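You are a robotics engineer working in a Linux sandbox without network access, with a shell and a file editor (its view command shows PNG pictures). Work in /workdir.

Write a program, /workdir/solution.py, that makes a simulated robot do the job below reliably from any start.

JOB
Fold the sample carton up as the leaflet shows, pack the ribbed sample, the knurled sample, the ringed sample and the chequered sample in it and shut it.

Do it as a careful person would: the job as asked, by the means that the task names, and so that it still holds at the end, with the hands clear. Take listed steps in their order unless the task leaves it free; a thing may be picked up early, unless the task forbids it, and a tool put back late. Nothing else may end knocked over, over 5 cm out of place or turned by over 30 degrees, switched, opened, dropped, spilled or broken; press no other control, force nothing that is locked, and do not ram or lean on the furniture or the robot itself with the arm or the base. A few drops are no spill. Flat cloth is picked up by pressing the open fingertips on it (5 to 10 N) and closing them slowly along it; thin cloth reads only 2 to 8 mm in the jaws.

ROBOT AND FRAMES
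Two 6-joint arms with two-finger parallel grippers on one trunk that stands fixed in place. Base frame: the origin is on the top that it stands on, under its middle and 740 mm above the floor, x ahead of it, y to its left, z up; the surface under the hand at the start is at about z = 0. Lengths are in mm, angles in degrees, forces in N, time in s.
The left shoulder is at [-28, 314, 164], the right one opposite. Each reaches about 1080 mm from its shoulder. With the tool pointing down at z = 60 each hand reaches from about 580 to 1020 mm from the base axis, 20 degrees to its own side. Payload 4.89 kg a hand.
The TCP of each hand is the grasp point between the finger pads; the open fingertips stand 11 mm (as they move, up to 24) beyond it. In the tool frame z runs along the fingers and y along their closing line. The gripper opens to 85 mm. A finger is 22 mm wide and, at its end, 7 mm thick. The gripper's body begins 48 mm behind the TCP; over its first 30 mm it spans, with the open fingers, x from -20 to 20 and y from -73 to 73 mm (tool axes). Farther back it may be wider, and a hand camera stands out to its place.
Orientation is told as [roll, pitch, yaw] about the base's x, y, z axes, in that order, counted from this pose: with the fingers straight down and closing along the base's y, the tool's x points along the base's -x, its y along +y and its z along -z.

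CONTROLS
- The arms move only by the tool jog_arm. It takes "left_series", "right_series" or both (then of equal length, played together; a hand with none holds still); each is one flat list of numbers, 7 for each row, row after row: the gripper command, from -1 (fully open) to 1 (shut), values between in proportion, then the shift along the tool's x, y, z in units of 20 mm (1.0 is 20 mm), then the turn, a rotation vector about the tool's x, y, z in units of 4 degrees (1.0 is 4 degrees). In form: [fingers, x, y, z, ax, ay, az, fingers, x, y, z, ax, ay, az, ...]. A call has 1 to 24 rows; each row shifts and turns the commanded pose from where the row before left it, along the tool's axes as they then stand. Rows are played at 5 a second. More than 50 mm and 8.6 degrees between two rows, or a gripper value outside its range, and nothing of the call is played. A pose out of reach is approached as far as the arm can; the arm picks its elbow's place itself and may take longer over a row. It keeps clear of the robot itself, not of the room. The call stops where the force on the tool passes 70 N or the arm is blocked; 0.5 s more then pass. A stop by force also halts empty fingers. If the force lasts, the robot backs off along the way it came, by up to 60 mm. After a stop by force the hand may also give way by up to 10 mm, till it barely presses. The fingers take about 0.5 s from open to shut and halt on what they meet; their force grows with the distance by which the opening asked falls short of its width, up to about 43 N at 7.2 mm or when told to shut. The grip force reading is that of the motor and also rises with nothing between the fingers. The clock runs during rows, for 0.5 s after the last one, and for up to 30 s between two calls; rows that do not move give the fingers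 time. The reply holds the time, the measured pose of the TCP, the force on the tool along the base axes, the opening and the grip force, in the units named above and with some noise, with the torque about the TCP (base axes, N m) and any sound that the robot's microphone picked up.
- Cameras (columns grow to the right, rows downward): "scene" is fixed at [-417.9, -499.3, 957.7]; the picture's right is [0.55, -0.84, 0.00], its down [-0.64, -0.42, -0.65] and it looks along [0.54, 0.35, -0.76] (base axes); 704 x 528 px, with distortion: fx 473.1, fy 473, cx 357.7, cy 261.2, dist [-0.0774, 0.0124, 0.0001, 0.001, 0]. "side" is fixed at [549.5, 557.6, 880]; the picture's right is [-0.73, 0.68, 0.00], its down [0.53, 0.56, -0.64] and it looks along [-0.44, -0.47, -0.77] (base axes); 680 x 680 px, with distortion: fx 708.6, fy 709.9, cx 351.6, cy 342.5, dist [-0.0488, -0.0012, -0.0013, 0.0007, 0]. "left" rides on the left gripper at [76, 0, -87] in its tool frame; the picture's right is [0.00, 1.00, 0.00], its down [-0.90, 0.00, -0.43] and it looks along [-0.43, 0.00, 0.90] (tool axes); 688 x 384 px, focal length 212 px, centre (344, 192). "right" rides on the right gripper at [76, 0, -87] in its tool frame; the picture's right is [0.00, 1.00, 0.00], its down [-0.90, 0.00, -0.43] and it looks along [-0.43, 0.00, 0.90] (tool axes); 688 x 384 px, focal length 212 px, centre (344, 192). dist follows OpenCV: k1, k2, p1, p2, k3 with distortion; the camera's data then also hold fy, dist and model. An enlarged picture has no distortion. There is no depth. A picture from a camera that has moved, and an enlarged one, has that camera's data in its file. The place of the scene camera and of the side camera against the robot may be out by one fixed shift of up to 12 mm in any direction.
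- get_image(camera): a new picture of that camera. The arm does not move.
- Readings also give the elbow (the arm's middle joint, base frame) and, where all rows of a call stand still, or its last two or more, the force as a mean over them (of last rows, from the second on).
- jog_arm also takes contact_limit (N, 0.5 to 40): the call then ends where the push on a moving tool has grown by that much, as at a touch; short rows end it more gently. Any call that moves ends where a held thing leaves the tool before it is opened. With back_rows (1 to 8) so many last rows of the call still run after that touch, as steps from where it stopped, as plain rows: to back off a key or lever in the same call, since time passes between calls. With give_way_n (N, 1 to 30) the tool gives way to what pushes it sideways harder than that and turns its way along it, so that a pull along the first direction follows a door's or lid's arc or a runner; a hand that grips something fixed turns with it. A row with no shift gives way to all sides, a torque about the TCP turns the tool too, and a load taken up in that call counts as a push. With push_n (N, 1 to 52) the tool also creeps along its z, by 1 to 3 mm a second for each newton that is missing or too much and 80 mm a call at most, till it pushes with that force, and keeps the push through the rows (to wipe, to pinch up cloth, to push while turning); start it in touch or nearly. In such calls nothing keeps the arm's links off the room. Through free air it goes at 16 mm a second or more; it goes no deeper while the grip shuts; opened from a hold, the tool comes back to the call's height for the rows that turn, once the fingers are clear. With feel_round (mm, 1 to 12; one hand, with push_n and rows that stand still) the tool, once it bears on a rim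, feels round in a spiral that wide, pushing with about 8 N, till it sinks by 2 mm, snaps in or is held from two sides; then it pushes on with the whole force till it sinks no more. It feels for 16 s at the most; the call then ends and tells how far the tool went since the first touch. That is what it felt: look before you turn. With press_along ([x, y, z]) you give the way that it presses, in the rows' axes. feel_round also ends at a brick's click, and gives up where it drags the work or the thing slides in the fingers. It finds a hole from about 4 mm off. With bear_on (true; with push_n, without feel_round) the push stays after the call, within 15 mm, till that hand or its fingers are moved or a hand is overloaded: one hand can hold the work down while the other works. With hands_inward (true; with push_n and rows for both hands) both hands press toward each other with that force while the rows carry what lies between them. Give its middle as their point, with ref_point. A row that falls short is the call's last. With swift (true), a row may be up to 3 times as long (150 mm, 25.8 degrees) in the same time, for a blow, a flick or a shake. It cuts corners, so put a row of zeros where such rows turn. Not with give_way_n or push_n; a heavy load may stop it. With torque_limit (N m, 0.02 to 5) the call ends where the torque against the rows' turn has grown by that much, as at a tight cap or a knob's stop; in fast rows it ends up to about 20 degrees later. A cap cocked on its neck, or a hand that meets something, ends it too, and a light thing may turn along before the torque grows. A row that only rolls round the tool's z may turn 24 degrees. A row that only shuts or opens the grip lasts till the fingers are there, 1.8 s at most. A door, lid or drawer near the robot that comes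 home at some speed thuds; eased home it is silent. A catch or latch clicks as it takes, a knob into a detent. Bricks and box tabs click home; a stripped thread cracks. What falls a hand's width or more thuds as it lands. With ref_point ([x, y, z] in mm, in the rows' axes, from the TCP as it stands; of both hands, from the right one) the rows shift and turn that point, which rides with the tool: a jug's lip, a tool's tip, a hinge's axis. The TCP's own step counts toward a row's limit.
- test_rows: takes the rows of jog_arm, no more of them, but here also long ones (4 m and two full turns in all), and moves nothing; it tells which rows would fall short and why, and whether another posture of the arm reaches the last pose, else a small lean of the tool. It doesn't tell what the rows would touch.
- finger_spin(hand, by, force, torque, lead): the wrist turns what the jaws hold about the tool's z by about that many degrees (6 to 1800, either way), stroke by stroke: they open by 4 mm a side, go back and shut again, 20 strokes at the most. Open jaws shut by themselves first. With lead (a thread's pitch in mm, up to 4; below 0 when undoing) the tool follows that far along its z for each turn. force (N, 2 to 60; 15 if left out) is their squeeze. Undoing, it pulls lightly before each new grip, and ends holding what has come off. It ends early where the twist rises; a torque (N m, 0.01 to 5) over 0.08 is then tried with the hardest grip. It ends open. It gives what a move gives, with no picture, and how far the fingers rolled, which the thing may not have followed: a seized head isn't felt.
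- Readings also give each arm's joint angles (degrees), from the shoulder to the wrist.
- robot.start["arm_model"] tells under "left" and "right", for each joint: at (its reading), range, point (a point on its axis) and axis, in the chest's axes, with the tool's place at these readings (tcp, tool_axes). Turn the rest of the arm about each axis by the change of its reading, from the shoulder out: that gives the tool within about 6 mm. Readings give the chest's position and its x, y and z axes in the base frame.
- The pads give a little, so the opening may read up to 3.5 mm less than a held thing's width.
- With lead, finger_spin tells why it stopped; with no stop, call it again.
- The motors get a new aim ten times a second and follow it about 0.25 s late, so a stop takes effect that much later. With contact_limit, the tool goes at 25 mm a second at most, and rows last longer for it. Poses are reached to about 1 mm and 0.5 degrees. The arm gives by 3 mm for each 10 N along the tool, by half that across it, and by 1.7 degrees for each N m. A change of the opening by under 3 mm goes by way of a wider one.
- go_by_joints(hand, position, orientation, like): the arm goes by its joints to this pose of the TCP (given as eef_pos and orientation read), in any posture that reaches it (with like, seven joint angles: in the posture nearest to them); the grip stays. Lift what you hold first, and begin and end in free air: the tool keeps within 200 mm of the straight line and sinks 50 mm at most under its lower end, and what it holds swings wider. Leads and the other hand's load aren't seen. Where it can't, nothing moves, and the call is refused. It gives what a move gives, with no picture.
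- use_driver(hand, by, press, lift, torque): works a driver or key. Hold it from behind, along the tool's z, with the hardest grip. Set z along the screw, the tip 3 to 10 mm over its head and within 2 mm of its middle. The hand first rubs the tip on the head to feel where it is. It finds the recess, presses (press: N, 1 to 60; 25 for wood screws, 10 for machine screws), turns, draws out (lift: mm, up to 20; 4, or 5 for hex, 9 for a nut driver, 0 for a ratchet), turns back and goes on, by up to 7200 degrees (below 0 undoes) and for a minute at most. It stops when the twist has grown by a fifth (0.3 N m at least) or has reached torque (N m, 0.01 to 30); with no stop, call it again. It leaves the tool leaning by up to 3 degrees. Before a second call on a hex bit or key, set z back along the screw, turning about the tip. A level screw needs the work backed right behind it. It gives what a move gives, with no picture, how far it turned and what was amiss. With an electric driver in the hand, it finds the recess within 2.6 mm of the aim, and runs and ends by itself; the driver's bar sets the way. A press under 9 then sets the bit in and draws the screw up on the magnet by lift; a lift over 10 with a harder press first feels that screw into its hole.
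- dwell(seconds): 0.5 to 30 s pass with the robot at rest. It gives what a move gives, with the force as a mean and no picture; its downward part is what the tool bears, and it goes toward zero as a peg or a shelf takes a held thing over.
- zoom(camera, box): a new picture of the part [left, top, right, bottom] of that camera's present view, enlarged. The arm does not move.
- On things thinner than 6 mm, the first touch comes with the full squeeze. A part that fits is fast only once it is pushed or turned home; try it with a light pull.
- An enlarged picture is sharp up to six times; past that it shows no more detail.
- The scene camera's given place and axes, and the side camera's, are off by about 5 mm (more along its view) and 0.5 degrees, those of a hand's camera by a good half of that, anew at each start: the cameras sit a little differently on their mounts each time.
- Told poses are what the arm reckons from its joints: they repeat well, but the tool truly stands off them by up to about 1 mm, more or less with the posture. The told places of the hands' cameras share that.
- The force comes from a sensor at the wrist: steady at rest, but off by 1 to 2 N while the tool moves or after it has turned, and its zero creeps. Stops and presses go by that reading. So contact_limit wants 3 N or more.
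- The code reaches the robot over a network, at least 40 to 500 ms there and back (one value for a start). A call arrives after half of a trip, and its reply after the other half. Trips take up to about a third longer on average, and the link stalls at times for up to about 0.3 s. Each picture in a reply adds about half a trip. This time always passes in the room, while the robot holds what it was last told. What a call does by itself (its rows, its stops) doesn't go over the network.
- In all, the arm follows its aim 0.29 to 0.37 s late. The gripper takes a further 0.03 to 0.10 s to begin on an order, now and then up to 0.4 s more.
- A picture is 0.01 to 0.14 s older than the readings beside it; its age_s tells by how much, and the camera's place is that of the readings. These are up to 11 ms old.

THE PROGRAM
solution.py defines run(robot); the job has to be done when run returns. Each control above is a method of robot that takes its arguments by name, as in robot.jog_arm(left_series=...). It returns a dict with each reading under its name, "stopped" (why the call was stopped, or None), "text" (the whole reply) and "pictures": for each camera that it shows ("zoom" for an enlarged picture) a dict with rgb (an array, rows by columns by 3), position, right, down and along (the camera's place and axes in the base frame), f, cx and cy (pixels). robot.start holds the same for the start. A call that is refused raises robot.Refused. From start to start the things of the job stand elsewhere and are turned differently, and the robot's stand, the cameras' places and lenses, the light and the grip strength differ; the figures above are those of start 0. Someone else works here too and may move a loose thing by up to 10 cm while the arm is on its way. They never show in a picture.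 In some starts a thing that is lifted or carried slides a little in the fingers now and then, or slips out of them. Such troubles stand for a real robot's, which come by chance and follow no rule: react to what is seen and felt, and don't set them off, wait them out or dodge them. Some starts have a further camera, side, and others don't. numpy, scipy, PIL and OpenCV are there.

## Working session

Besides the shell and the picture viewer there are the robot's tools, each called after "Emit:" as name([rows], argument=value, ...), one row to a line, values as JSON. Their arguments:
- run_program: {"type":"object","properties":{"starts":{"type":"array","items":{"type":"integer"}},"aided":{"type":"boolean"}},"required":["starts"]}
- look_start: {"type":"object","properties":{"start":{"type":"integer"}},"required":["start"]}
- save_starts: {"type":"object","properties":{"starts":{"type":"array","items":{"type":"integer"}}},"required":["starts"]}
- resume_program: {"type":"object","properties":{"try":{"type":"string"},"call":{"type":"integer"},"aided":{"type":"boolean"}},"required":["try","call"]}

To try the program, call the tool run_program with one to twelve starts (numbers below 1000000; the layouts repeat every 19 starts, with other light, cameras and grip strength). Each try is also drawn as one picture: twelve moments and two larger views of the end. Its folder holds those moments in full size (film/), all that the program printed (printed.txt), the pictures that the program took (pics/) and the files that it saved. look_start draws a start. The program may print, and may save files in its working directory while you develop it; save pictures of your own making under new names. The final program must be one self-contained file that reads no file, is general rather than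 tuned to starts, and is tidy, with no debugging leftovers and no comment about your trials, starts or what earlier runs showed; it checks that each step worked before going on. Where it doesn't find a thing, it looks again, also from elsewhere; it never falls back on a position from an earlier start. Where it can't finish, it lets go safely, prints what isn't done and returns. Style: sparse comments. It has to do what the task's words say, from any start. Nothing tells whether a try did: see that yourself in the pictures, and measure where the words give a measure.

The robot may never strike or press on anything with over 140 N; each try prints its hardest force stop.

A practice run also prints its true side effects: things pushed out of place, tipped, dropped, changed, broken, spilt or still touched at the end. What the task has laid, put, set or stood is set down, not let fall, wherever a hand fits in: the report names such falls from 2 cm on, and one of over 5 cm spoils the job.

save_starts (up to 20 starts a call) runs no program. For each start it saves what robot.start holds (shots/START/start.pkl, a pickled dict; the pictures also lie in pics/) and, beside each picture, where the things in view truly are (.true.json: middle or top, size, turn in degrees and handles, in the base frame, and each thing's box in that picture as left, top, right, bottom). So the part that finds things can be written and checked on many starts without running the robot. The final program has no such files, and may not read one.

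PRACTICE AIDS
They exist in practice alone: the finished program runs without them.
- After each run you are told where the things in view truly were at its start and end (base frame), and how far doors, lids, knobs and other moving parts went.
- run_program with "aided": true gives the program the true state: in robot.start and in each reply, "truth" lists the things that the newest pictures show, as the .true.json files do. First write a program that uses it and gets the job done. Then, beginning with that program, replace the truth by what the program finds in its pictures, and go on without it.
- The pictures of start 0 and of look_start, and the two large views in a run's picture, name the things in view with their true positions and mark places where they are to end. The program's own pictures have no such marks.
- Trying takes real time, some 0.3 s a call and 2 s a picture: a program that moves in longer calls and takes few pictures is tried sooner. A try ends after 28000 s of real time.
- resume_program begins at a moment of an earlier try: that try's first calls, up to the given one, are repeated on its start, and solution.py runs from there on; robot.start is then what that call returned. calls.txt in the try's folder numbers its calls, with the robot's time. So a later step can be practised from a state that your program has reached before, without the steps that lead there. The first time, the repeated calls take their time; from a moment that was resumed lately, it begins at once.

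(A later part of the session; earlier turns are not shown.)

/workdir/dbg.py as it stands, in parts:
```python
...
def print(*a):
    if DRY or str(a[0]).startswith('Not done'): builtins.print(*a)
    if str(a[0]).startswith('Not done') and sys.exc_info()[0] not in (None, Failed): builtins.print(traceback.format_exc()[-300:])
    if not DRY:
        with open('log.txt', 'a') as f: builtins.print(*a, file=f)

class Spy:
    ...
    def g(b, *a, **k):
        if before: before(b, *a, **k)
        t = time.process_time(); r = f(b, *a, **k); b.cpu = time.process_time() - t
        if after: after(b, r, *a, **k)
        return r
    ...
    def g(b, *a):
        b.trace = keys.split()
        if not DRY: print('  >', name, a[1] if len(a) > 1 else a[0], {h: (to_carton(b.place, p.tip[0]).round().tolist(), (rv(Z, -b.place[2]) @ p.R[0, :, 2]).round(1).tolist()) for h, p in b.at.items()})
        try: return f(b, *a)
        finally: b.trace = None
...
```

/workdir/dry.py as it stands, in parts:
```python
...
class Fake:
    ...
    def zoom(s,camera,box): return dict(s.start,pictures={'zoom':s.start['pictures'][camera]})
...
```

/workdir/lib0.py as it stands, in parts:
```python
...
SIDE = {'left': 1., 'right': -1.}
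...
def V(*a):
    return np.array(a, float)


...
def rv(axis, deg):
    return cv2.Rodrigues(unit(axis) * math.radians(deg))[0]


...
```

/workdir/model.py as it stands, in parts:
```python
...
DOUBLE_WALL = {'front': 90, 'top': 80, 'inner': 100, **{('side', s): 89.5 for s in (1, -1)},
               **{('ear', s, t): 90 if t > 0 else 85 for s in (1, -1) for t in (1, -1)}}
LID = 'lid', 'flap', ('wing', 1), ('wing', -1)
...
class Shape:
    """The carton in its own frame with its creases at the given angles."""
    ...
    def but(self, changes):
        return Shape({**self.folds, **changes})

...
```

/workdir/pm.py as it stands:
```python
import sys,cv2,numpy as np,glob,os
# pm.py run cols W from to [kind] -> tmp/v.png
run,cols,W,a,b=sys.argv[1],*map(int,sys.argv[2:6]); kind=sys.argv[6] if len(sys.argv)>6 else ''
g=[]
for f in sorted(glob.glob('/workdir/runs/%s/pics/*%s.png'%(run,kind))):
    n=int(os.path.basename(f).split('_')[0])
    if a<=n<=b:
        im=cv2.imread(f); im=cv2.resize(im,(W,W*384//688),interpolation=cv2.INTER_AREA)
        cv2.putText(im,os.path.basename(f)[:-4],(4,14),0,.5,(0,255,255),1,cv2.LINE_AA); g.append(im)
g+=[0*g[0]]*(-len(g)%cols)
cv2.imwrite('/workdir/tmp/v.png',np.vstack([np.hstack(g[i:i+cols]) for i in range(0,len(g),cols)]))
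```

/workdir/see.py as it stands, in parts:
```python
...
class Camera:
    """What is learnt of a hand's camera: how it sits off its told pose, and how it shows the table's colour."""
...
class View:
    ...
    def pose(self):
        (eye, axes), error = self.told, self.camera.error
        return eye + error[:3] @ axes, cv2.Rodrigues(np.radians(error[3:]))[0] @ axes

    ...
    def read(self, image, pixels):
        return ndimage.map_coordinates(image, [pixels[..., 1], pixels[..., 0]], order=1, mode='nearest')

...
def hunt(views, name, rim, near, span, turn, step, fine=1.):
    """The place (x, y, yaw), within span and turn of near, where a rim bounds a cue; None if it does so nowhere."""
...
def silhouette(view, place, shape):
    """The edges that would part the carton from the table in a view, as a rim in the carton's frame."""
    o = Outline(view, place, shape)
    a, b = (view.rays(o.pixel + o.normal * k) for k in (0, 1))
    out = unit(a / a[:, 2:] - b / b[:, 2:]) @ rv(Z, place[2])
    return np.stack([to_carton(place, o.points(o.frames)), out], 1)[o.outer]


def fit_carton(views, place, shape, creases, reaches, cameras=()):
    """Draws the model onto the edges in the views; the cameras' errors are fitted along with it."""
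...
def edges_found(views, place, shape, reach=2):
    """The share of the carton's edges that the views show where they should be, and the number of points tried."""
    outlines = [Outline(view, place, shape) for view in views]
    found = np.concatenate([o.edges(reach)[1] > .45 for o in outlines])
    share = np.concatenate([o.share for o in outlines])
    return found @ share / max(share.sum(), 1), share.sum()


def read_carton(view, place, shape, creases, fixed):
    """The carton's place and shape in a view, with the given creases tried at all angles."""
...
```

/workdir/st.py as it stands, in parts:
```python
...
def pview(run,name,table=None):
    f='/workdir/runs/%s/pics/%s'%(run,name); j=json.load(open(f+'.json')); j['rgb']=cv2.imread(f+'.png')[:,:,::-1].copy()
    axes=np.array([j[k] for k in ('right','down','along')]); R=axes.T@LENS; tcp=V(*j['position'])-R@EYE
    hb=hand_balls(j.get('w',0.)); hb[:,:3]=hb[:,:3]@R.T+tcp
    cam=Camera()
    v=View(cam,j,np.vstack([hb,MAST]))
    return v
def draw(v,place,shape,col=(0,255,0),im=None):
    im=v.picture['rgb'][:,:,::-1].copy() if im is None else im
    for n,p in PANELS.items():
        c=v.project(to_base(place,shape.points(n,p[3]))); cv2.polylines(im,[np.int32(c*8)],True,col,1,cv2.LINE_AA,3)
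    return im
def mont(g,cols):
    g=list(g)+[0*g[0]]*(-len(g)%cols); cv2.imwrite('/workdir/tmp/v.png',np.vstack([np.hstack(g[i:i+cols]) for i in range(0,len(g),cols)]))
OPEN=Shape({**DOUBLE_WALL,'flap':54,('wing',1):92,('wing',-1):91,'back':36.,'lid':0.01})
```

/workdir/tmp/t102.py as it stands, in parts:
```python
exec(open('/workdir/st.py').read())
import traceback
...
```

View /workdir/tmp/v.png

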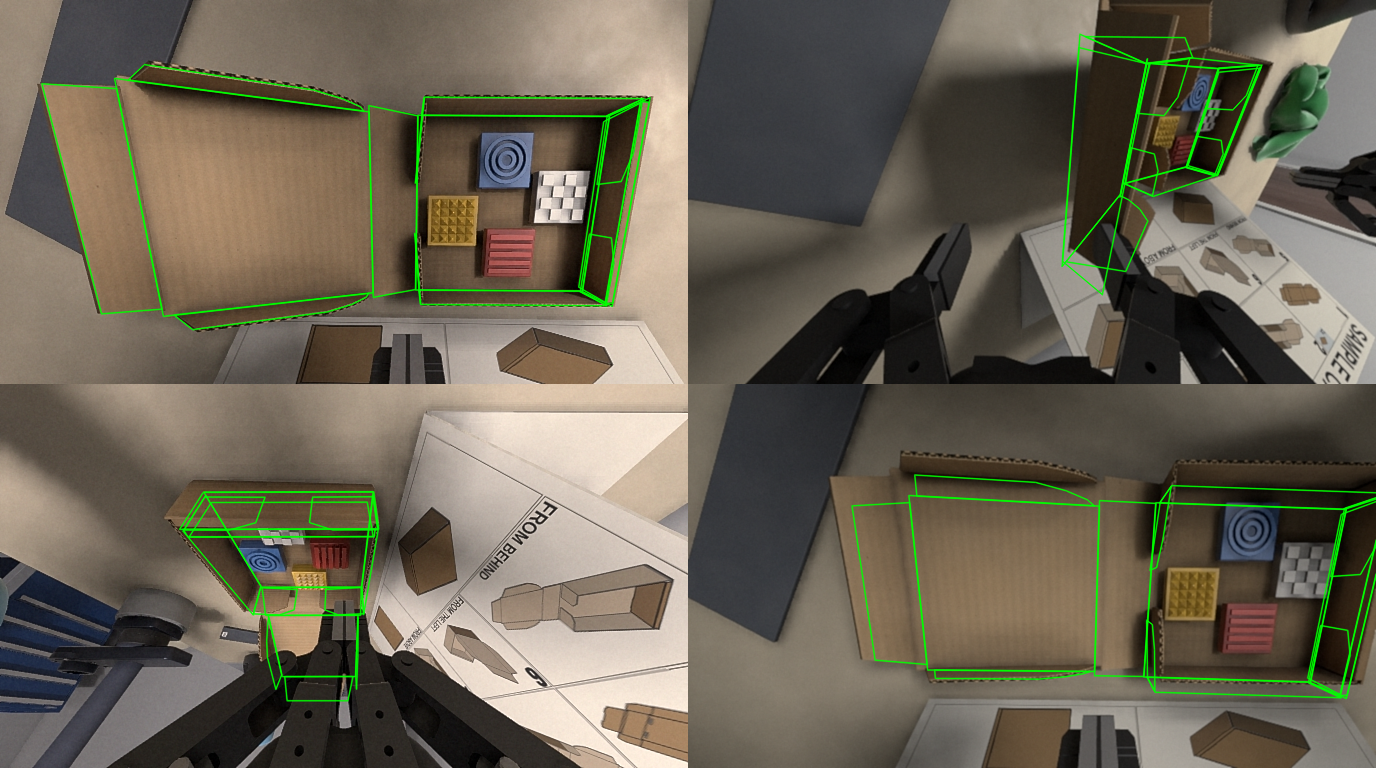

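```bash
cd /workdir && ls runs/065_start100/pics | grep png | head -24 | tr '\n' ' '; cat >> st.py <<'E'
import glob,os
def calib(run,place):
    zs=[os.path.basename(f)[:-4] for f in sorted(glob.glob('/workdir/runs/%s/pics/*zoom.png'%run))][:6]
    cams={h:Camera() for h in SIDE}; vs=[]
    for k,n in enumerate(zs):
        v=pview(run,n); v.camera=cams['left' if k<3 else 'right']; vs.append(v)
    p,_=fit_carton(vs,V(*place),Shape({}),[],(24,20,10,6,4,3,2,2),[*cams.values()])
    print(zs,p,[round(edges_found([v],p,Shape({}))[0],2) for v in vs],{h:c.error for h,c in cams.items()})
    return cams
E
cat > tmp/t100.py <<'E'
exec(open('/workdir/st.py').read())
run='065_start100'; g=[]
cams=calib(run,(175,230,-6))
for n,p0 in (('425',(250,150,15)),('445',(250,150,15)),('464',(250,150,15)),('485',(250,150,15)),('505',(250,150,15)),('516',(275,138,-2))):
  for h in SIDE:
    v=pview(run,n+'_zoom'); v.camera=cams[h]
    best=None
    for d in [V(x,y,a) for x in (-20,0,20) for y in (-20,0,20) for a in (0,)]:
        p,s=fit_carton([v],V(*p0)+d,OPEN,list(LID)+['back'],(24,18,10,5,3,2)); e=edges_found([v],p,s)[0]
        if best is None or e>best[0]: best=e,p,s
    e,p,s=best; print(n,h,round(e,2),p,{k:round(s[k]) for k in LID+('back',)})
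v=pview(run,'516_zoom'); v.camera=cams['left']; p,s=read_carton(v,V(275,138,-2),OPEN,['back','lid','flap'],DOUBLE_WALL)
for n in ('519_right','520_left'):
    v=pview(run,n); v.camera=cams[n[4:]]; g.append(draw(v,p,s))
mont(g,2)
E
export OMP_NUM_THREADS=1; python3 tmp/t100.py; grep -h " look .*bw=" runs/064_start*/log.txt | grep -o "bw=[-0-9/]* lid=[-0-9/]*" | tr '\n' ';'
```

```text
000_left.png 000_right.png 000_scene.png 000_side.png 005_left.png 006_right.png 010_left.png 011_right.png 017_zoom.png 020_zoom.png 025_zoom.png 030_zoom.png 034_zoom.png 037_zoom.png 041_zoom.png 053_left.png 054_right.png 080_zoom.png 084_left.png 095_zoom.png 101_left.png 102_right.png 126_zoom.png 131_left.png ['017_zoom', '020_zoom', '025_zoom', '030_zoom', '034_zoom', '037_zoom'] [174.6 231.2  -5.7] [np.float64(0.92), np.float64(0.91), np.float64(0.93), np.float64(0.84), np.float64(0.85), np.float64(0.82)] {'left': array([ 0.3, -1.7, -2.7,  0.1, -0. ,  0. ]), 'right': array([-0.5, -0.1,  5.6,  0. , -0.1,  0.3])}
425 left 0.2 [227.8 133.3   2.6] {'lid': -6, 'flap': 54, ('wing', 1): 104, ('wing', -1): 100, 'back': 25}
425 right 0.19 [268.1 183.1   8.8] {'lid': -13, 'flap': 55, ('wing', 1): 91, ('wing', -1): 91, 'back': 22}
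445 left 0.19 [269.3 132.8  14. ] {'lid': 2, 'flap': 54, ('wing', 1): 93, ('wing', -1): 88, 'back': 39}
445 right 0.21 [273.  176.9  11.9] {'lid': -25, 'flap': 53, ('wing', 1): 100, ('wing', -1): 91, 'back': 5}
464 left 0.19 [271.9 180.1  15.5] {'lid': 3, 'flap': 54, ('wing', 1): 92, ('wing', -1): 92, 'back': 40}
464 right 0.21 [274.  176.3  11. ] {'lid': -7, 'flap': 54, ('wing', 1): 99, ('wing', -1): 91, 'back': 22}
485 left 0.24 [220.3 123.3  10.5] {'lid': 5, 'flap': 54, ('wing', 1): 82, ('wing', -1): 91, 'back': 44}
485 right 0.26 [227.1 121.6   5.5] {'lid': 0, 'flap': 54, ('wing', 1): 92, ('wing', -1): 91, 'back': 36}
505 left 0.28 [230.9 153.7  -0.2] {'lid': 17, 'flap': 57, ('wing', 1): 91, ('wing', -1): 88, 'back': 59}
505 right 0.32 [232.5 149.1   1.6] {'lid': 12, 'flap': 54, ('wing', 1): 80, ('wing', -1): 91, 'back': 54}
516 left 1.0 [272.  135.5  -0.3] {'lid': -8, 'flap': 57, ('wing', 1): 91, ('wing', -1): 94, 'back': 35}
516 right 0.82 [276.8 129.9  -0.3] {'lid': -7, 'flap': 72, ('wing', 1): 92, ('wing', -1): 92, 'back': 33}
bw=36/38 lid=1/-1;bw=36/37 lid=1/-1;bw=88/88 lid=86/94;bw=36/37 lid=0/-1;bw=36/37 lid=-0/-1;bw=87/88 lid=86/93;bw=36/37 lid=0/-1;bw=37/37 lid=-0/-1;bw=88/88 lid=87/93;bw=36/35 lid=-1/-1;bw=36/35 lid=-1/-1;bw=87/88 lid=88/93;bw=-0/-0 lid=1/0;bw=38/37 lid=-1/-1;bw=36/36 lid=0/-1;bw=87/88 lid=89/94;bw=0/-0 lid=-0/0;bw=54/26 lid=-10/-1;bw=23/26 lid=2/-1;bw=25/26 lid=0/-1;bw=26/25 lid=-2/-1;bw=37/38 lid=-1/-1;bw=36/37 lid=-0/-1;bw=87/88 lid=86/93;bw=37/37 lid=-0/-1;bw=36/37 lid=1/-1;bw=88/88 lid=86/93;bw=1/-0 lid=-1/0;bw=38/38 lid=-1/-0;bw=37/37 lid=-0/-1;bw=87/88 lid=89/93;bw=-0/-0 lid=1/0;bw=35/36 lid=-4/-5;bw=38/36 lid=-7/-6;bw=88/88 lid=86/94;bw=37/37 lid=-0/-1;bw=37/37 lid=-0/-1;bw=88/88 lid=86/94;bw=1/-0 lid=-1/0;bw=37/38 lid=0/-0;bw=37/37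 lid=-0/-1;bw=87/88 lid=87/94;bw=37/38 lid=-0/-0;bw=35/38 lid=2/-1;bw=86/88 lid=90/94;
```

View /workdir/tmp/v.png

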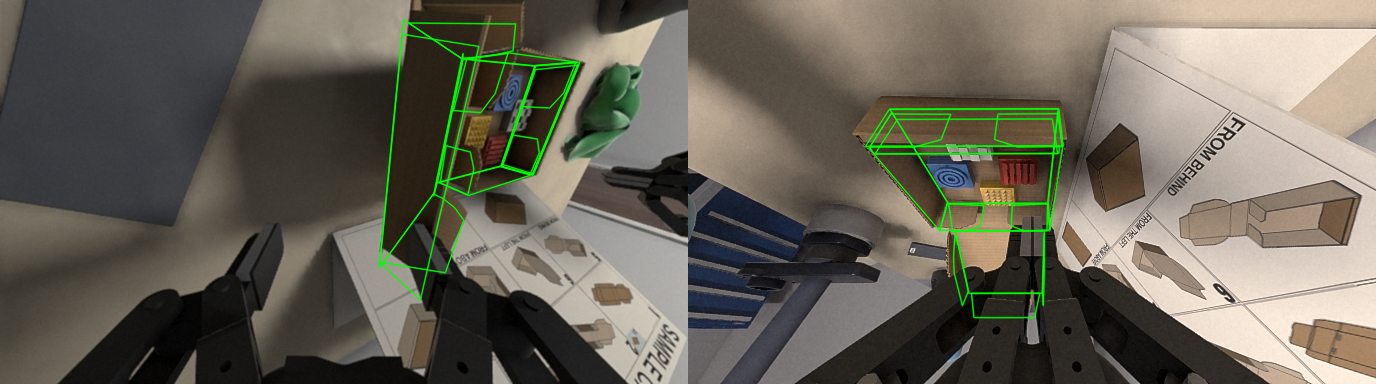

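```bash
cd /workdir && cat >> st.py <<'E'
def locate(v,shape,creases=('back','lid','flap')):
    eye=v.pose[0]; best=None; ax=v.pose[1]
    a=np.degrees(np.arctan2(ax[0][1],ax[0][0]))-90
    for psi in (a,a+180):
        c=V(*eye[:2],0)+rv(Z,psi)@V(0,95,0); p0=V(c[0],c[1],psi)
        g=hunt([v],'card',silhouette(v,p0,shape),p0,(140,140),50,12,3)
        if g is None: continue
        p,s=read_carton(v,g,shape,list(creases),DOUBLE_WALL); e=edges_found([v],p,s)[0]
        if best is None or e>best[0]: best=e,p,s
    return best
E
cat > tmp/t100.py <<'E'
exec(open('/workdir/st.py').read())
run='065_start100'; g=[]
cams=calib(run,(175,230,-6))
for n in ('425','445','464','485','505','516'):
  for h in SIDE:
    v=pview(run,n+'_zoom'); v.camera=cams[h]; r=locate(v,OPEN)
    if r: e,p,s=r; print(n,h,round(e,2),p,{k:round(s[k]) for k in LID+('back',)})
E
export OMP_NUM_THREADS=1; python3 tmp/t100.py; grep -B16 "bw=35/36 lid=-4/-5" runs/064_start*/log.txt | cut -c1-220
```

```text
['017_zoom', '020_zoom', '025_zoom', '030_zoom', '034_zoom', '037_zoom'] [174.6 231.2  -5.7] [np.float64(0.92), np.float64(0.91), np.float64(0.93), np.float64(0.84), np.float64(0.85), np.float64(0.82)] {'left': array([ 0.3, -1.7, -2.7,  0.1, -0. ,  0. ]), 'right': array([-0.5, -0.1,  5.6,  0. , -0.1,  0.3])}
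425 left 0.97 [270.9 234.6 -15.2] {'lid': -9, 'flap': 57, ('wing', 1): 91, ('wing', -1): 93, 'back': 35}
425 right 0.77 [264.3 232.  -14.6] {'lid': -11, 'flap': 72, ('wing', 1): 90, ('wing', -1): 95, 'back': 36}
445 left 1.0 [271.4 235.3 -15.2] {'lid': -9, 'flap': 57, ('wing', 1): 91, ('wing', -1): 94, 'back': 35}
445 right 0.89 [274.6 228.7 -15.2] {'lid': -10, 'flap': 72, ('wing', 1): 91, ('wing', -1): 93, 'back': 34}
464 left 1.0 [271.5 235.3 -15.2] {'lid': -8, 'flap': 57, ('wing', 1): 91, ('wing', -1): 93, 'back': 35}
464 right 0.87 [274.7 228.7 -15.2] {'lid': -6, 'flap': 71, ('wing', 1): 91, ('wing', -1): 92, 'back': 31}
485 left 1.0 [271.3 235.1 -15.2] {'lid': -9, 'flap': 57, ('wing', 1): 91, ('wing', -1): 94, 'back': 35}
485 right 0.89 [274.6 228.6 -15.2] {'lid': -9, 'flap': 72, ('wing', 1): 92, ('wing', -1): 93, 'back': 34}
505 left 1.0 [271.3 235.3 -15.2] {'lid': -9, 'flap': 56, ('wing', 1): 91, ('wing', -1): 94, 'back': 35}
505 right 0.88 [274.6 228.8 -15.2] {'lid': -10, 'flap': 71, ('wing', 1): 92, ('wing', -1): 96, 'back': 35}
516 left 1.0 [272.  135.5  -0.3] {'lid': -8, 'flap': 57, ('wing', 1): 91, ('wing', -1): 94, 'back': 35}
516 right 0.82 [276.8 129.9  -0.3] {'lid': -9, 'flap': 72, ('wing', 1): 92, ('wing', -1): 96, 'back': 34}
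runs/064_start87/log.txt-[263 t599] plan ('wing', 1) left [141.4 208.5   0.3] cost 0 room 26 legs 1 cpu 0
runs/064_start87/log.txt-[282 t631]   bear [-1.3 -0.1  0.1] 15 N
runs/064_start87/log.txt-[291 t660] look l 1.00 [140.2 207.4   0.9] moved [-1. -1.  1.] err [ 2.2 -1.6 -0.1] llw=94/94 rlw=-4 Fmax 15 cpu 1
runs/064_start87/log.txt-[291 t660] plan ('wing', -1) right [180.2 207.4  15.9] cost 15 room 25 legs 3 cpu 1
runs/064_start87/log.txt-[304 t686] look l 1.00 [182.9 208.6  15.6] moved [ 3.  1. -0.] err [ 2.9 -0.4 -0.4] llw=94/94 rlw=-2 Fmax 5 cpu 1
runs/064_start87/log.txt-[304 t686] plan ('wing', -1) right [182.9 208.6  15.6] cost 0 room 13 legs 1 cpu 0
runs/064_start87/log.txt-[318 t710]   bear [ 1.6  0.7 -0.4] 15 N
runs/064_start87/log.txt-[329 t744] look l 1.00 [182.2 207.2  15.9] moved [-1. -1.  0.] err [ 1.2 -0.8 -0.1] llw=94/94 rlw=93/93 Fmax 15 cpu 1
runs/064_start87/log.txt-[329 t744] plan back right [182.2 207.2   0.9] cost 0 room 14 legs 3 cpu 1
runs/064_start87/log.txt-[340 t765] look l 1.00 [183.9 207.4   0.8] moved [ 2.  0. -0.] err [ 1.9 -1.6 -0.2] bw=-0/-0 lid=1/0 Fmax 2 cpu 4
runs/064_start87/log.txt-[340 t765] plan back right [183.9 207.4   0.8] cost 0 room 14 legs 1 cpu 0
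runs/064_start87/log.txt-  > raise_lid right {'left': ([-27.0, 82.0, 60.0], [0.5, 0.5, -0.7]), 'right': ([74.0, -240.0, 65.0], [0.0, 0.0, -1.0])}
runs/064_start87/log.txt-    ~ 350 l [-27, 82, 60] F[-3, 2, 21] w0.0 r [74, -240, 25] F[0, 0, 1] w29.6   
runs/064_start87/log.txt-    ~ 351 l [-27, 82, 60] F[-3, -1, 21] w0.0 r [74, -241, 25] F[1, -2, 0] w2.7   
runs/064_start87/log.txt-    ~ 352 l [-27, 83, 60] F[-2, 2, 18] w0.0 r [74, -57, 150] F[2, -5, 11] w3.2 MOVED [-2.  3.  0.]  
runs/064_start87/log.txt-    ~ 354 l [-27, 83, 59] F[-2, 2, 19] w0.0 r [74, -140, 184] F[0, 0, 0] w29.9 MOVED [-2.  3.  0.] lid=-5 
runs/064_start87/log.txt:[359 t815] look l 1.00 [183.6 209.4   0.5] moved [-0.  2. -0.] err [ 1.6 -0.6 -0.5] wt=80/92 bw=35/36 lid=-4/-5 Fmax 12 cpu 3
```

```bash
cd /workdir && python3 pm.py 065_start91 2 688 591 647; for n in 591_zoom 594_right 595_left 616_zoom 619_zoom 622_right 623_left; do cat runs/065_start91/pics/${n}.json | cut -c1-150; echo; done
```

```text
{"position": [187.2, 54.3, 331.0], "right": [0.632, -0.7749, -0.0033], "down": [-0.746, -0.6096, 0.268], "along": [-0.2097, -0.167, -0.9634], "f": 317

{"position": [278.9, -222.7, 207.6], "right": [-0.559, 0.6832, 0.4699], "down": [0.8262, 0.4112, 0.3849], "along": [0.0697, 0.6034, -0.7943], "f": 212

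{"position": [-48.5, 232.5, 176.1], "right": [0.6003, 0.6491, 0.4672], "down": [0.1253, -0.6533, 0.7467], "along": [0.7899, -0.3897, -0.4735], "f": 21

{"position": [133.9, 118.1, 329.9], "right": [-0.6322, 0.7748, 0.0051], "down": [0.747, 0.6077, 0.2697], "along": [0.206, 0.1743, -0.963], "f": 450.3,

{"position": [238.2, 249.0, 261.1], "right": [0.7686, 0.6396, -0.0046], "down": [0.6178, -0.7405, 0.2646], "along": [0.1658, -0.2062, -0.9644], "f": 3

{"position": [280.6, -181.5, 254.5], "right": [-0.5676, 0.6739, 0.4729], "down": [0.8214, 0.4248, 0.3807], "along": [0.0557, 0.6046, -0.7947], "f": 21

{"position": [-51.7, 231.7, 172.2], "right": [0.5868, 0.6562, 0.4744], "down": [0.1229, -0.6513, 0.7489], "along": [0.8004, -0.3812, -0.4628], "f": 21
```

View /workdir/tmp/v.png

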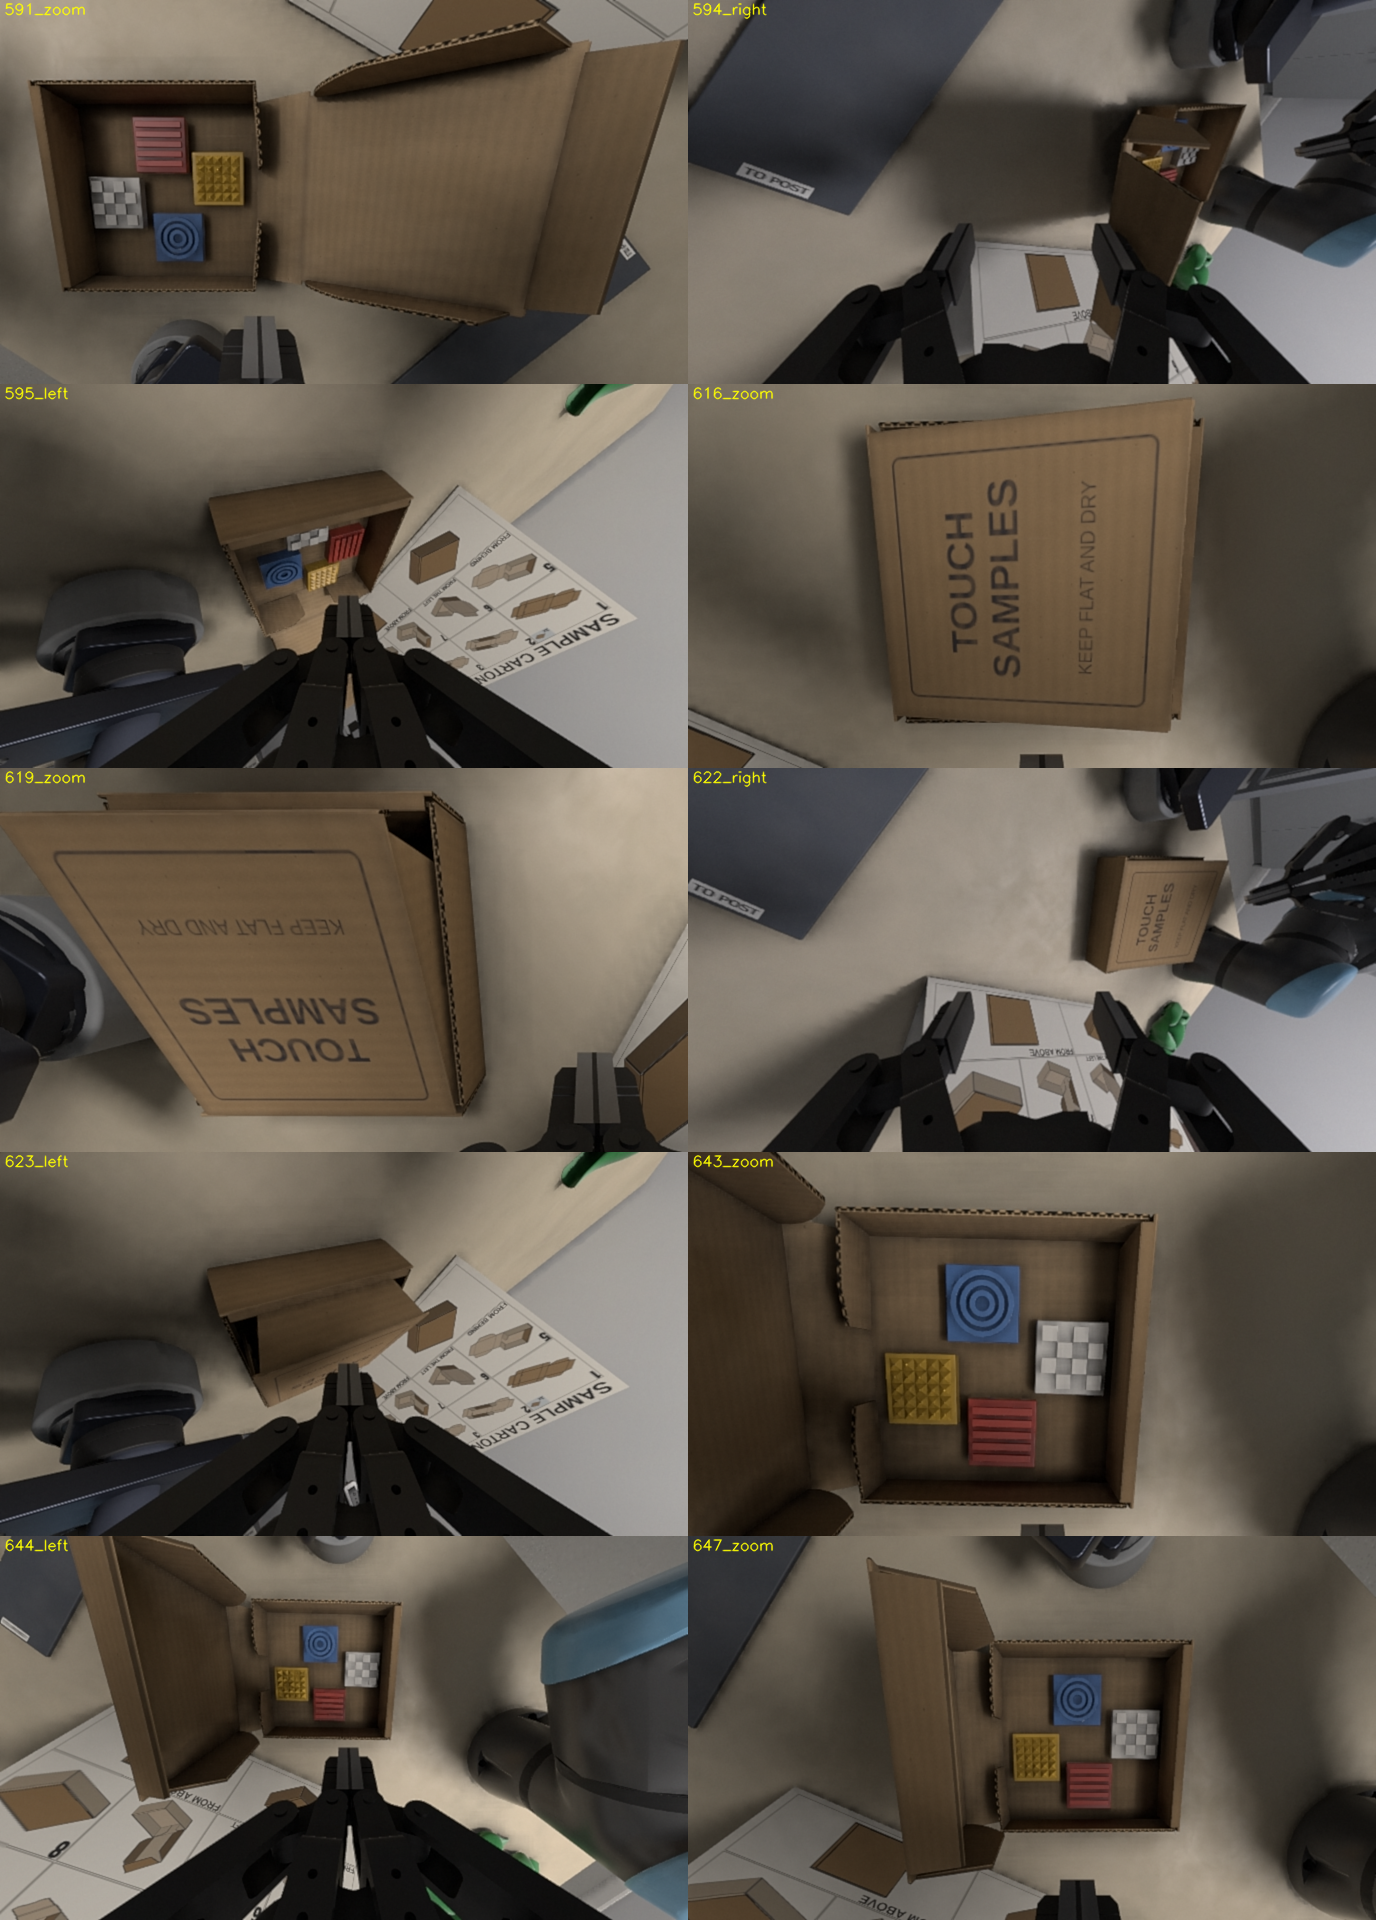

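```bash
cd /workdir && sed -n 525,562p runs/065_start91/calls.txt | awk '{printf "%s:%s:%s ", $1,$2,substr($4,1,4)}'; echo; cat > tmp/t91.py <<'E'
exec(open('/workdir/st.py').read())
run='065_start91'; g=[]
cams=calib(run,(171,216,12))
def show(n,h,shape,p0=None):
    v=pview(run,n); v.camera=cams[h]
    if p0 is None: e,p,s=locate(v,shape)
    else: p,s=fit_carton([v],V(*p0),shape,list(LID)+['back'],(24,18,10,5,3,2)); e=edges_found([v],p,s)[0]
    print(n,h,round(e,2),p,{k:round(s[k]) for k in LID+('back',)}); g.append(draw(v,p,s)); return p,s
p,s=show('591_zoom','left',OPEN)
for n in ('594_right','595_left'):
    v=pview(run,n); v.camera=cams[n[4:]]; g.append(draw(v,p,s))
H=OPEN.but({'back':88,'lid':79,'flap':85})
p,s=show('619_zoom','left',H,p)
v=pview(run,'623_left'); v.camera=cams['left']; g.append(draw(v,p,s))
show('647_zoom','left',OPEN.but({'back':46,'lid':40}),p)
mont(g,2)
E
export OMP_NUM_THREADS=1; python3 tmp/t91.py
```

```text
525:1106.0:test 526:1111.5:jog_ 527:1113.3:jog_ 528:1113.3:get_ 529:1114.6:jog_ 530:1116.6:jog_ 531:1117.9:jog_ 532:1120.3:jog_ 533:1121.8:jog_ 534:1122.0:test 535:1127.0:jog_ 536:1127.0:zoom 537:1131.4:test 538:1137.0:jog_ 539:1137.0:get_ 540:1137.2:get_ 541:1138.5:jog_ 542:1140.5:jog_ 543:1140.6:test 544:1142.9:jog_ 545:1148.5:jog_ 546:1149.8:jog_ 547:1149.9:test 548:1152.9:jog_ 549:1155.0:jog_ 550:1158.4:jog_ 551:1160.5:jog_ 552:1161.9:jog_ 553:1163.4:jog_ 554:1164.5:jog_ 555:1165.4:jog_ 556:1167.8:jog_ 557:1168.0:test 558:1174.2:jog_ 559:1176.0:jog_ 560:1176.1:zoom 561:1179.8:test 562:1184.0:jog_ 
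['015_zoom', '019_zoom', '026_zoom', '031_zoom', '037_zoom', '040_zoom'] [171.4 216.9  11.7] [np.float64(0.92), np.float64(0.93), np.float64(0.91), np.float64(0.86), np.float64(0.9), np.float64(0.81)] {'left': array([-1.4,  1.2,  7.2,  0.1,  0.1, -0.2]), 'right': array([-0.3, -2.7,  0.3,  0.2,  0.2, -0.5])}
591_zoom left 1.0 [133.7 119.7  39. ] {'lid': 1, 'flap': 57, ('wing', 1): 94, ('wing', -1): 94, 'back': 35}
619_zoom left 0.97 [131.8 121.7  39.7] {'lid': 79, 'flap': 85, ('wing', 1): 89, ('wing', -1): 89, 'back': 87}
647_zoom left 0.95 [157.7 108.5  38. ] {'lid': 45, 'flap': 51, ('wing', 1): 96, ('wing', -1): 92, 'back': 50}
```

View /workdir/tmp/v.png

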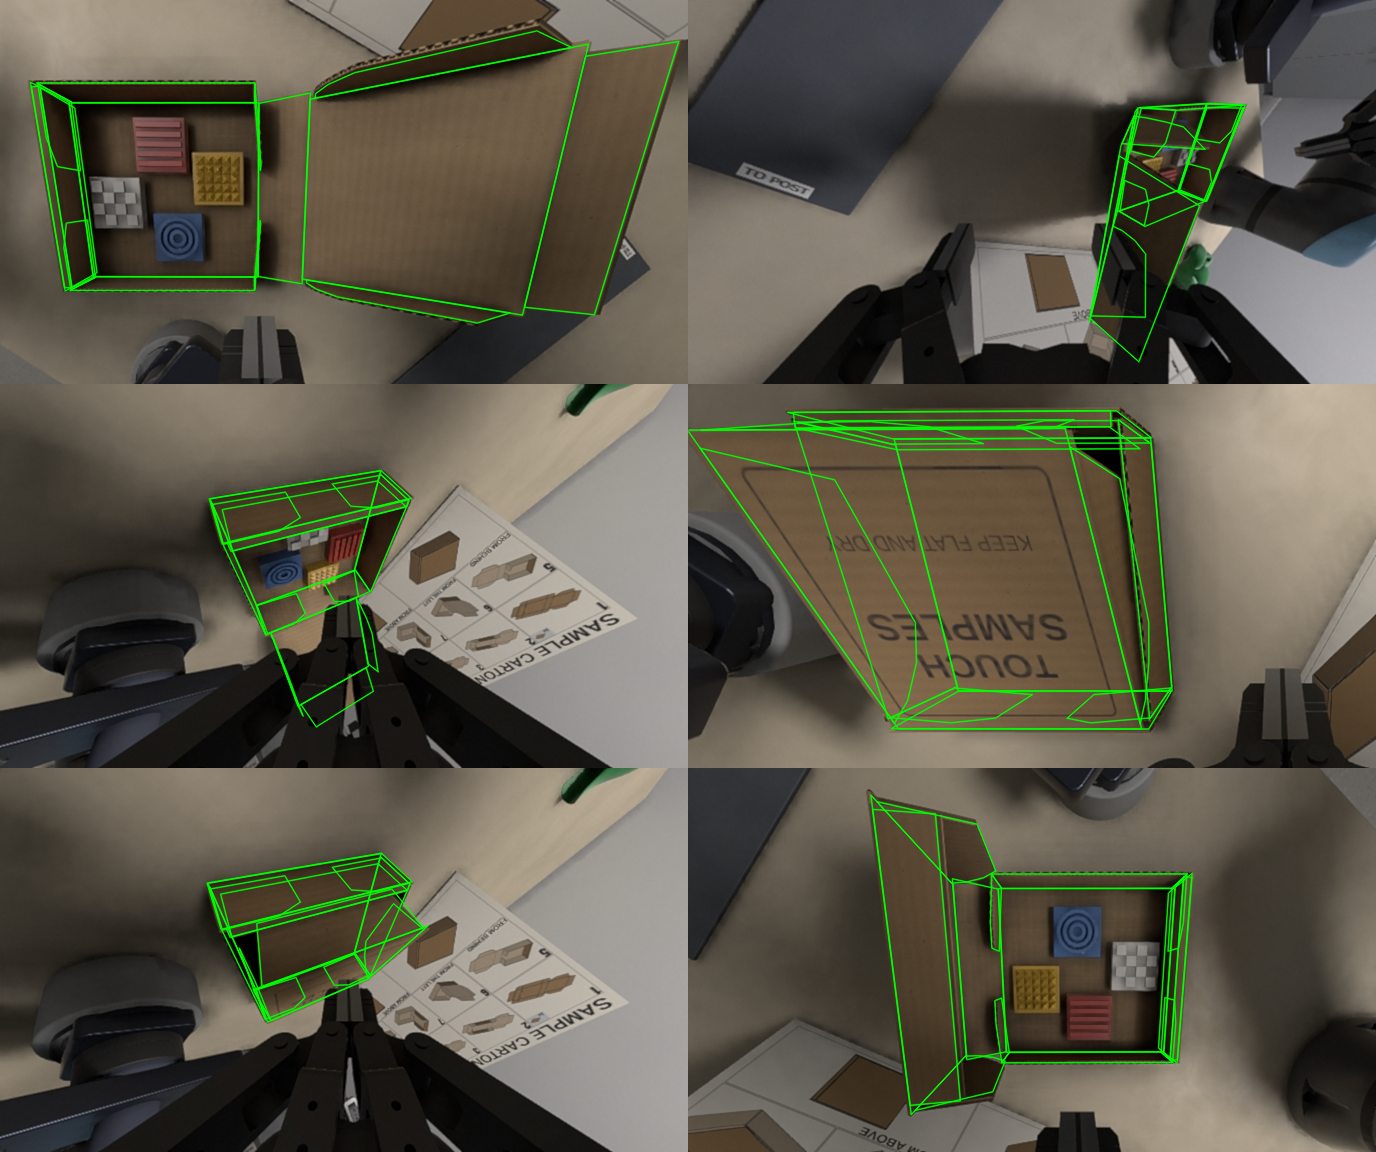

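```bash
cd /workdir && cat > seq.sh <<'E'
# seq.sh run : one line per attempt (between zooms)
awk '{k=substr($4,1,1); d=$2-t; t=$2; if(k=="j") s=s sprintf("%.1f ",d); else if(k=="z"){print $1": "s; s=""} else s=s toupper(k)" "}' runs/$1/calls.txt
E
sh seq.sh 065_start92 | tail -n +7; echo; sh seq.sh 065_start94 | tail -n +7
```

```text
33: T 1.9 
64: T 5.9 2.3 T 5.9 3.3 T 5.9 3.7 G G 1.7 2.3 T 2.7 2.5 1.2 2.3 1.4 1.6 4.0 4.6 D 2.4 1.7 T 5.9 3.4 T 3.0 
75: T 4.5 G 1.8 2.3 1.7 4.7 1.9 T 5.7 
98: T 5.9 4.2 G G 1.9 2.3 T 2.7 2.4 1.3 2.2 1.6 1.5 3.9 4.6 D 2.4 1.7 T 5.8 4.2 
115: T 6.5 2.2 G G 1.8 2.3 T 2.7 5.8 6.0 4.2 1.7 T 5.9 1.8 
131: T 6.5 2.1 G G 1.7 2.5 T 2.7 6.0 6.0 5.9 1.6 T 4.3 
150: T 5.8 2.1 T 5.3 G G 1.7 2.3 T 2.6 5.9 5.8 4.2 1.7 T 6.0 2.7 
163: T 6.0 1.2 G 1.7 2.4 1.7 4.7 2.0 T 5.9 1.2 
182: T 6.0 2.5 G G 1.8 2.3 T 2.7 5.9 5.8 4.3 1.7 T 6.0 2.6 T 2.9 
205: T 6.0 2.7 G G 1.8 2.3 T 2.6 2.5 1.3 2.4 1.5 1.6 5.8 3.1 1.8 T 6.0 2.8 T 4.8 
245: T 6.0 2.9 G G 1.9 2.3 T 2.7 5.9 6.0 2.3 T 4.9 1.8 2.8 1.7 2.3 1.6 1.6 1.8 1.2 1.6 1.9 2.0 1.8 1.7 1.8 1.6 1.4 2.1 1.9 1.6 1.7 T 3.9 T 5.9 1.9 
256: T 2.8 G 1.7 2.3 1.7 4.7 1.9 T 3.3 
274: T 5.9 G G 1.9 2.3 T 2.6 2.5 1.3 1.6 1.5 2.1 2.1 T 6.0 2.4 
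297: T 6.0 2.5 G G 2.1 2.3 T 2.7 2.4 1.4 2.2 1.5 1.4 4.0 4.7 D 2.6 1.6 T 5.8 2.7 
320: T 6.0 2.5 G G 1.8 2.3 T 2.7 2.5 1.3 2.2 1.5 1.4 4.0 4.7 D 2.5 1.7 T 5.8 1.7 
332: T 6.0 G 1.8 2.2 1.7 3.8 1.9 T 6.0 1.2 
357: T 2.5 T 5.3 G G 1.8 2.3 T 2.6 2.5 1.2 2.2 1.5 1.4 4.0 4.8 D 2.4 1.7 T 3.1 T 5.1 
377: T 6.5 3.6 G G 1.9 2.3 T 2.7 1.9 1.6 5.3 D 3.3 1.7 T 3.2 T 5.3 
395: T 6.7 2.9 G 1.8 2.3 1.9 1.5 T 5.7 G 1.9 4.4 1.9 1.7 T 3.0 
413: T 5.0 G 1.7 2.4 1.9 1.4 T 6.0 2.2 G 2.0 4.2 1.9 1.7 T 2.9 
431: T 5.2 G 1.7 2.3 1.9 1.7 T 4.9 G 2.0 4.4 1.9 1.7 T 5.9 1.4 
451: T 6.5 3.6 G 1.7 2.3 2.1 1.6 T 5.8 1.7 G 1.9 4.6 1.8 1.7 T 6.0 1.4 
462: T 4.8 G 1.9 2.4 1.7 2.0 1.9 T 2.8 
483: T 5.9 G G 1.9 2.2 T 2.6 5.9 1.7 T 2.3 2.5 3.7 2.5 1.7 2.3 2.7 T 4.8 
486: T 4.4 

34: T 1.6 
46: T 5.7 2.4 G 1.3 2.1 2.6 2.0 1.6 T 2.4 
57: T 2.6 G 1.4 2.0 2.6 1.5 2.0 T 2.2 
83: T 5.6 3.9 G G 1.4 2.0 T 2.5 2.2 1.4 1.0 1.3 1.2 1.3 1.2 1.2 3.6 4.4 D 2.2 1.4 T 5.7 3.0 
94: T 4.1 G 1.4 2.1 1.4 2.2 1.6 T 4.0 
118: T 5.7 4.2 G G 1.6 2.0 T 2.4 2.3 1.0 1.9 1.2 1.3 1.2 3.6 4.4 D 2.2 1.4 T 5.6 3.3 
135: T 6.3 4.5 G G 1.4 2.3 T 2.5 5.7 5.6 4.1 1.4 T 5.6 1.6 
146: T 5.0 G 1.4 2.0 1.4 2.1 1.6 T 5.0 
163: T 5.7 1.2 G G 1.4 2.0 T 2.4 5.6 5.6 5.7 1.4 T 5.7 1.4 
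182: T 5.8 2.6 G G 1.4 2.0 T 2.4 5.7 5.6 5.0 1.5 T 3.0 T 5.6 1.6 
194: T 6.3 2.1 G 1.4 2.0 1.4 3.6 1.6 T 4.6 
211: T 5.6 2.6 G G 1.3 2.1 T 2.4 5.7 5.6 4.1 1.4 T 5.6 2.9 
223: T 5.0 G 1.4 2.0 1.5 4.4 1.6 T 5.6 1.0 
244: T 5.6 3.0 G G 1.5 2.1 T 2.4 2.2 1.0 1.8 1.2 1.2 5.6 2.8 1.4 T 5.6 2.8 
255: T 5.0 G 1.3 2.0 1.5 1.8 1.6 T 5.0 
296: T 5.6 2.6 G G 1.4 2.0 T 2.4 5.7 4.8 1.4 T 2.3 1.4 2.2 1.5 1.4 2.1 1.4 1.1 1.4 1.6 1.8 1.4 1.4 1.5 1.4 1.4 1.2 1.9 1.1 1.6 1.2 1.5 T 6.3 2.5 T 2.8 
307: T 4.2 G 1.4 2.0 1.5 5.6 1.7 T 4.2 
329: T 5.6 1.0 G G 1.5 2.0 T 2.4 2.2 1.0 1.9 1.2 3.6 4.5 D 2.2 1.4 T 5.6 1.4 
354: T 5.7 2.2 G G 1.5 2.0 T 2.5 2.2 1.0 1.9 1.2 1.3 3.6 4.4 D 2.2 1.4 T 3.1 T 5.6 2.5 
365: T 4.2 G 1.4 2.0 1.4 2.4 1.7 T 4.3 
390: T 4.4 G G 1.4 2.0 T 2.4 2.2 1.0 2.2 1.2 1.2 1.2 3.6 4.5 D 2.2 1.4 T 5.6 3.2 T 2.9 
411: T 5.7 1.6 G G 1.5 2.0 T 2.4 1.6 1.4 5.0 D 3.0 1.5 T 5.6 2.3 T 4.0 
423: T 5.6 2.1 G 1.4 2.0 1.4 1.9 1.6 T 4.6 
441: T 5.7 3.0 G 1.3 2.0 1.7 1.4 T 5.6 G 1.5 4.2 1.6 1.5 T 2.9 
453: T 5.7 1.8 G 1.4 2.0 1.5 2.4 1.6 T 4.6 
471: T 5.6 3.0 G 1.3 2.0 1.6 1.3 T 5.0 G 1.4 4.1 1.6 1.7 T 2.3 
480: T 4.0 G 1.3 1.7 2.1 T 4.1 
488: T 5.4 G 1.9 T 6.3 3.0 
506: T 5.6 3.0 G 1.3 2.0 1.8 1.4 T 5.4 G 1.6 4.2 1.8 1.4 T 4.4 
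518: T 6.3 1.8 G 1.4 2.0 1.5 2.4 1.6 T 5.2 
536: T 5.6 2.0 G 1.4 2.0 1.6 1.4 T 3.6 G 1.6 4.2 1.6 1.4 T 4.4 
559: T 5.6 1.4 G G 1.5 2.0 T 2.5 5.6 1.4 T 3.2 2.2 3.5 2.2 1.4 2.1 2.4 T 6.3 1.5 
562: T 4.4 
```

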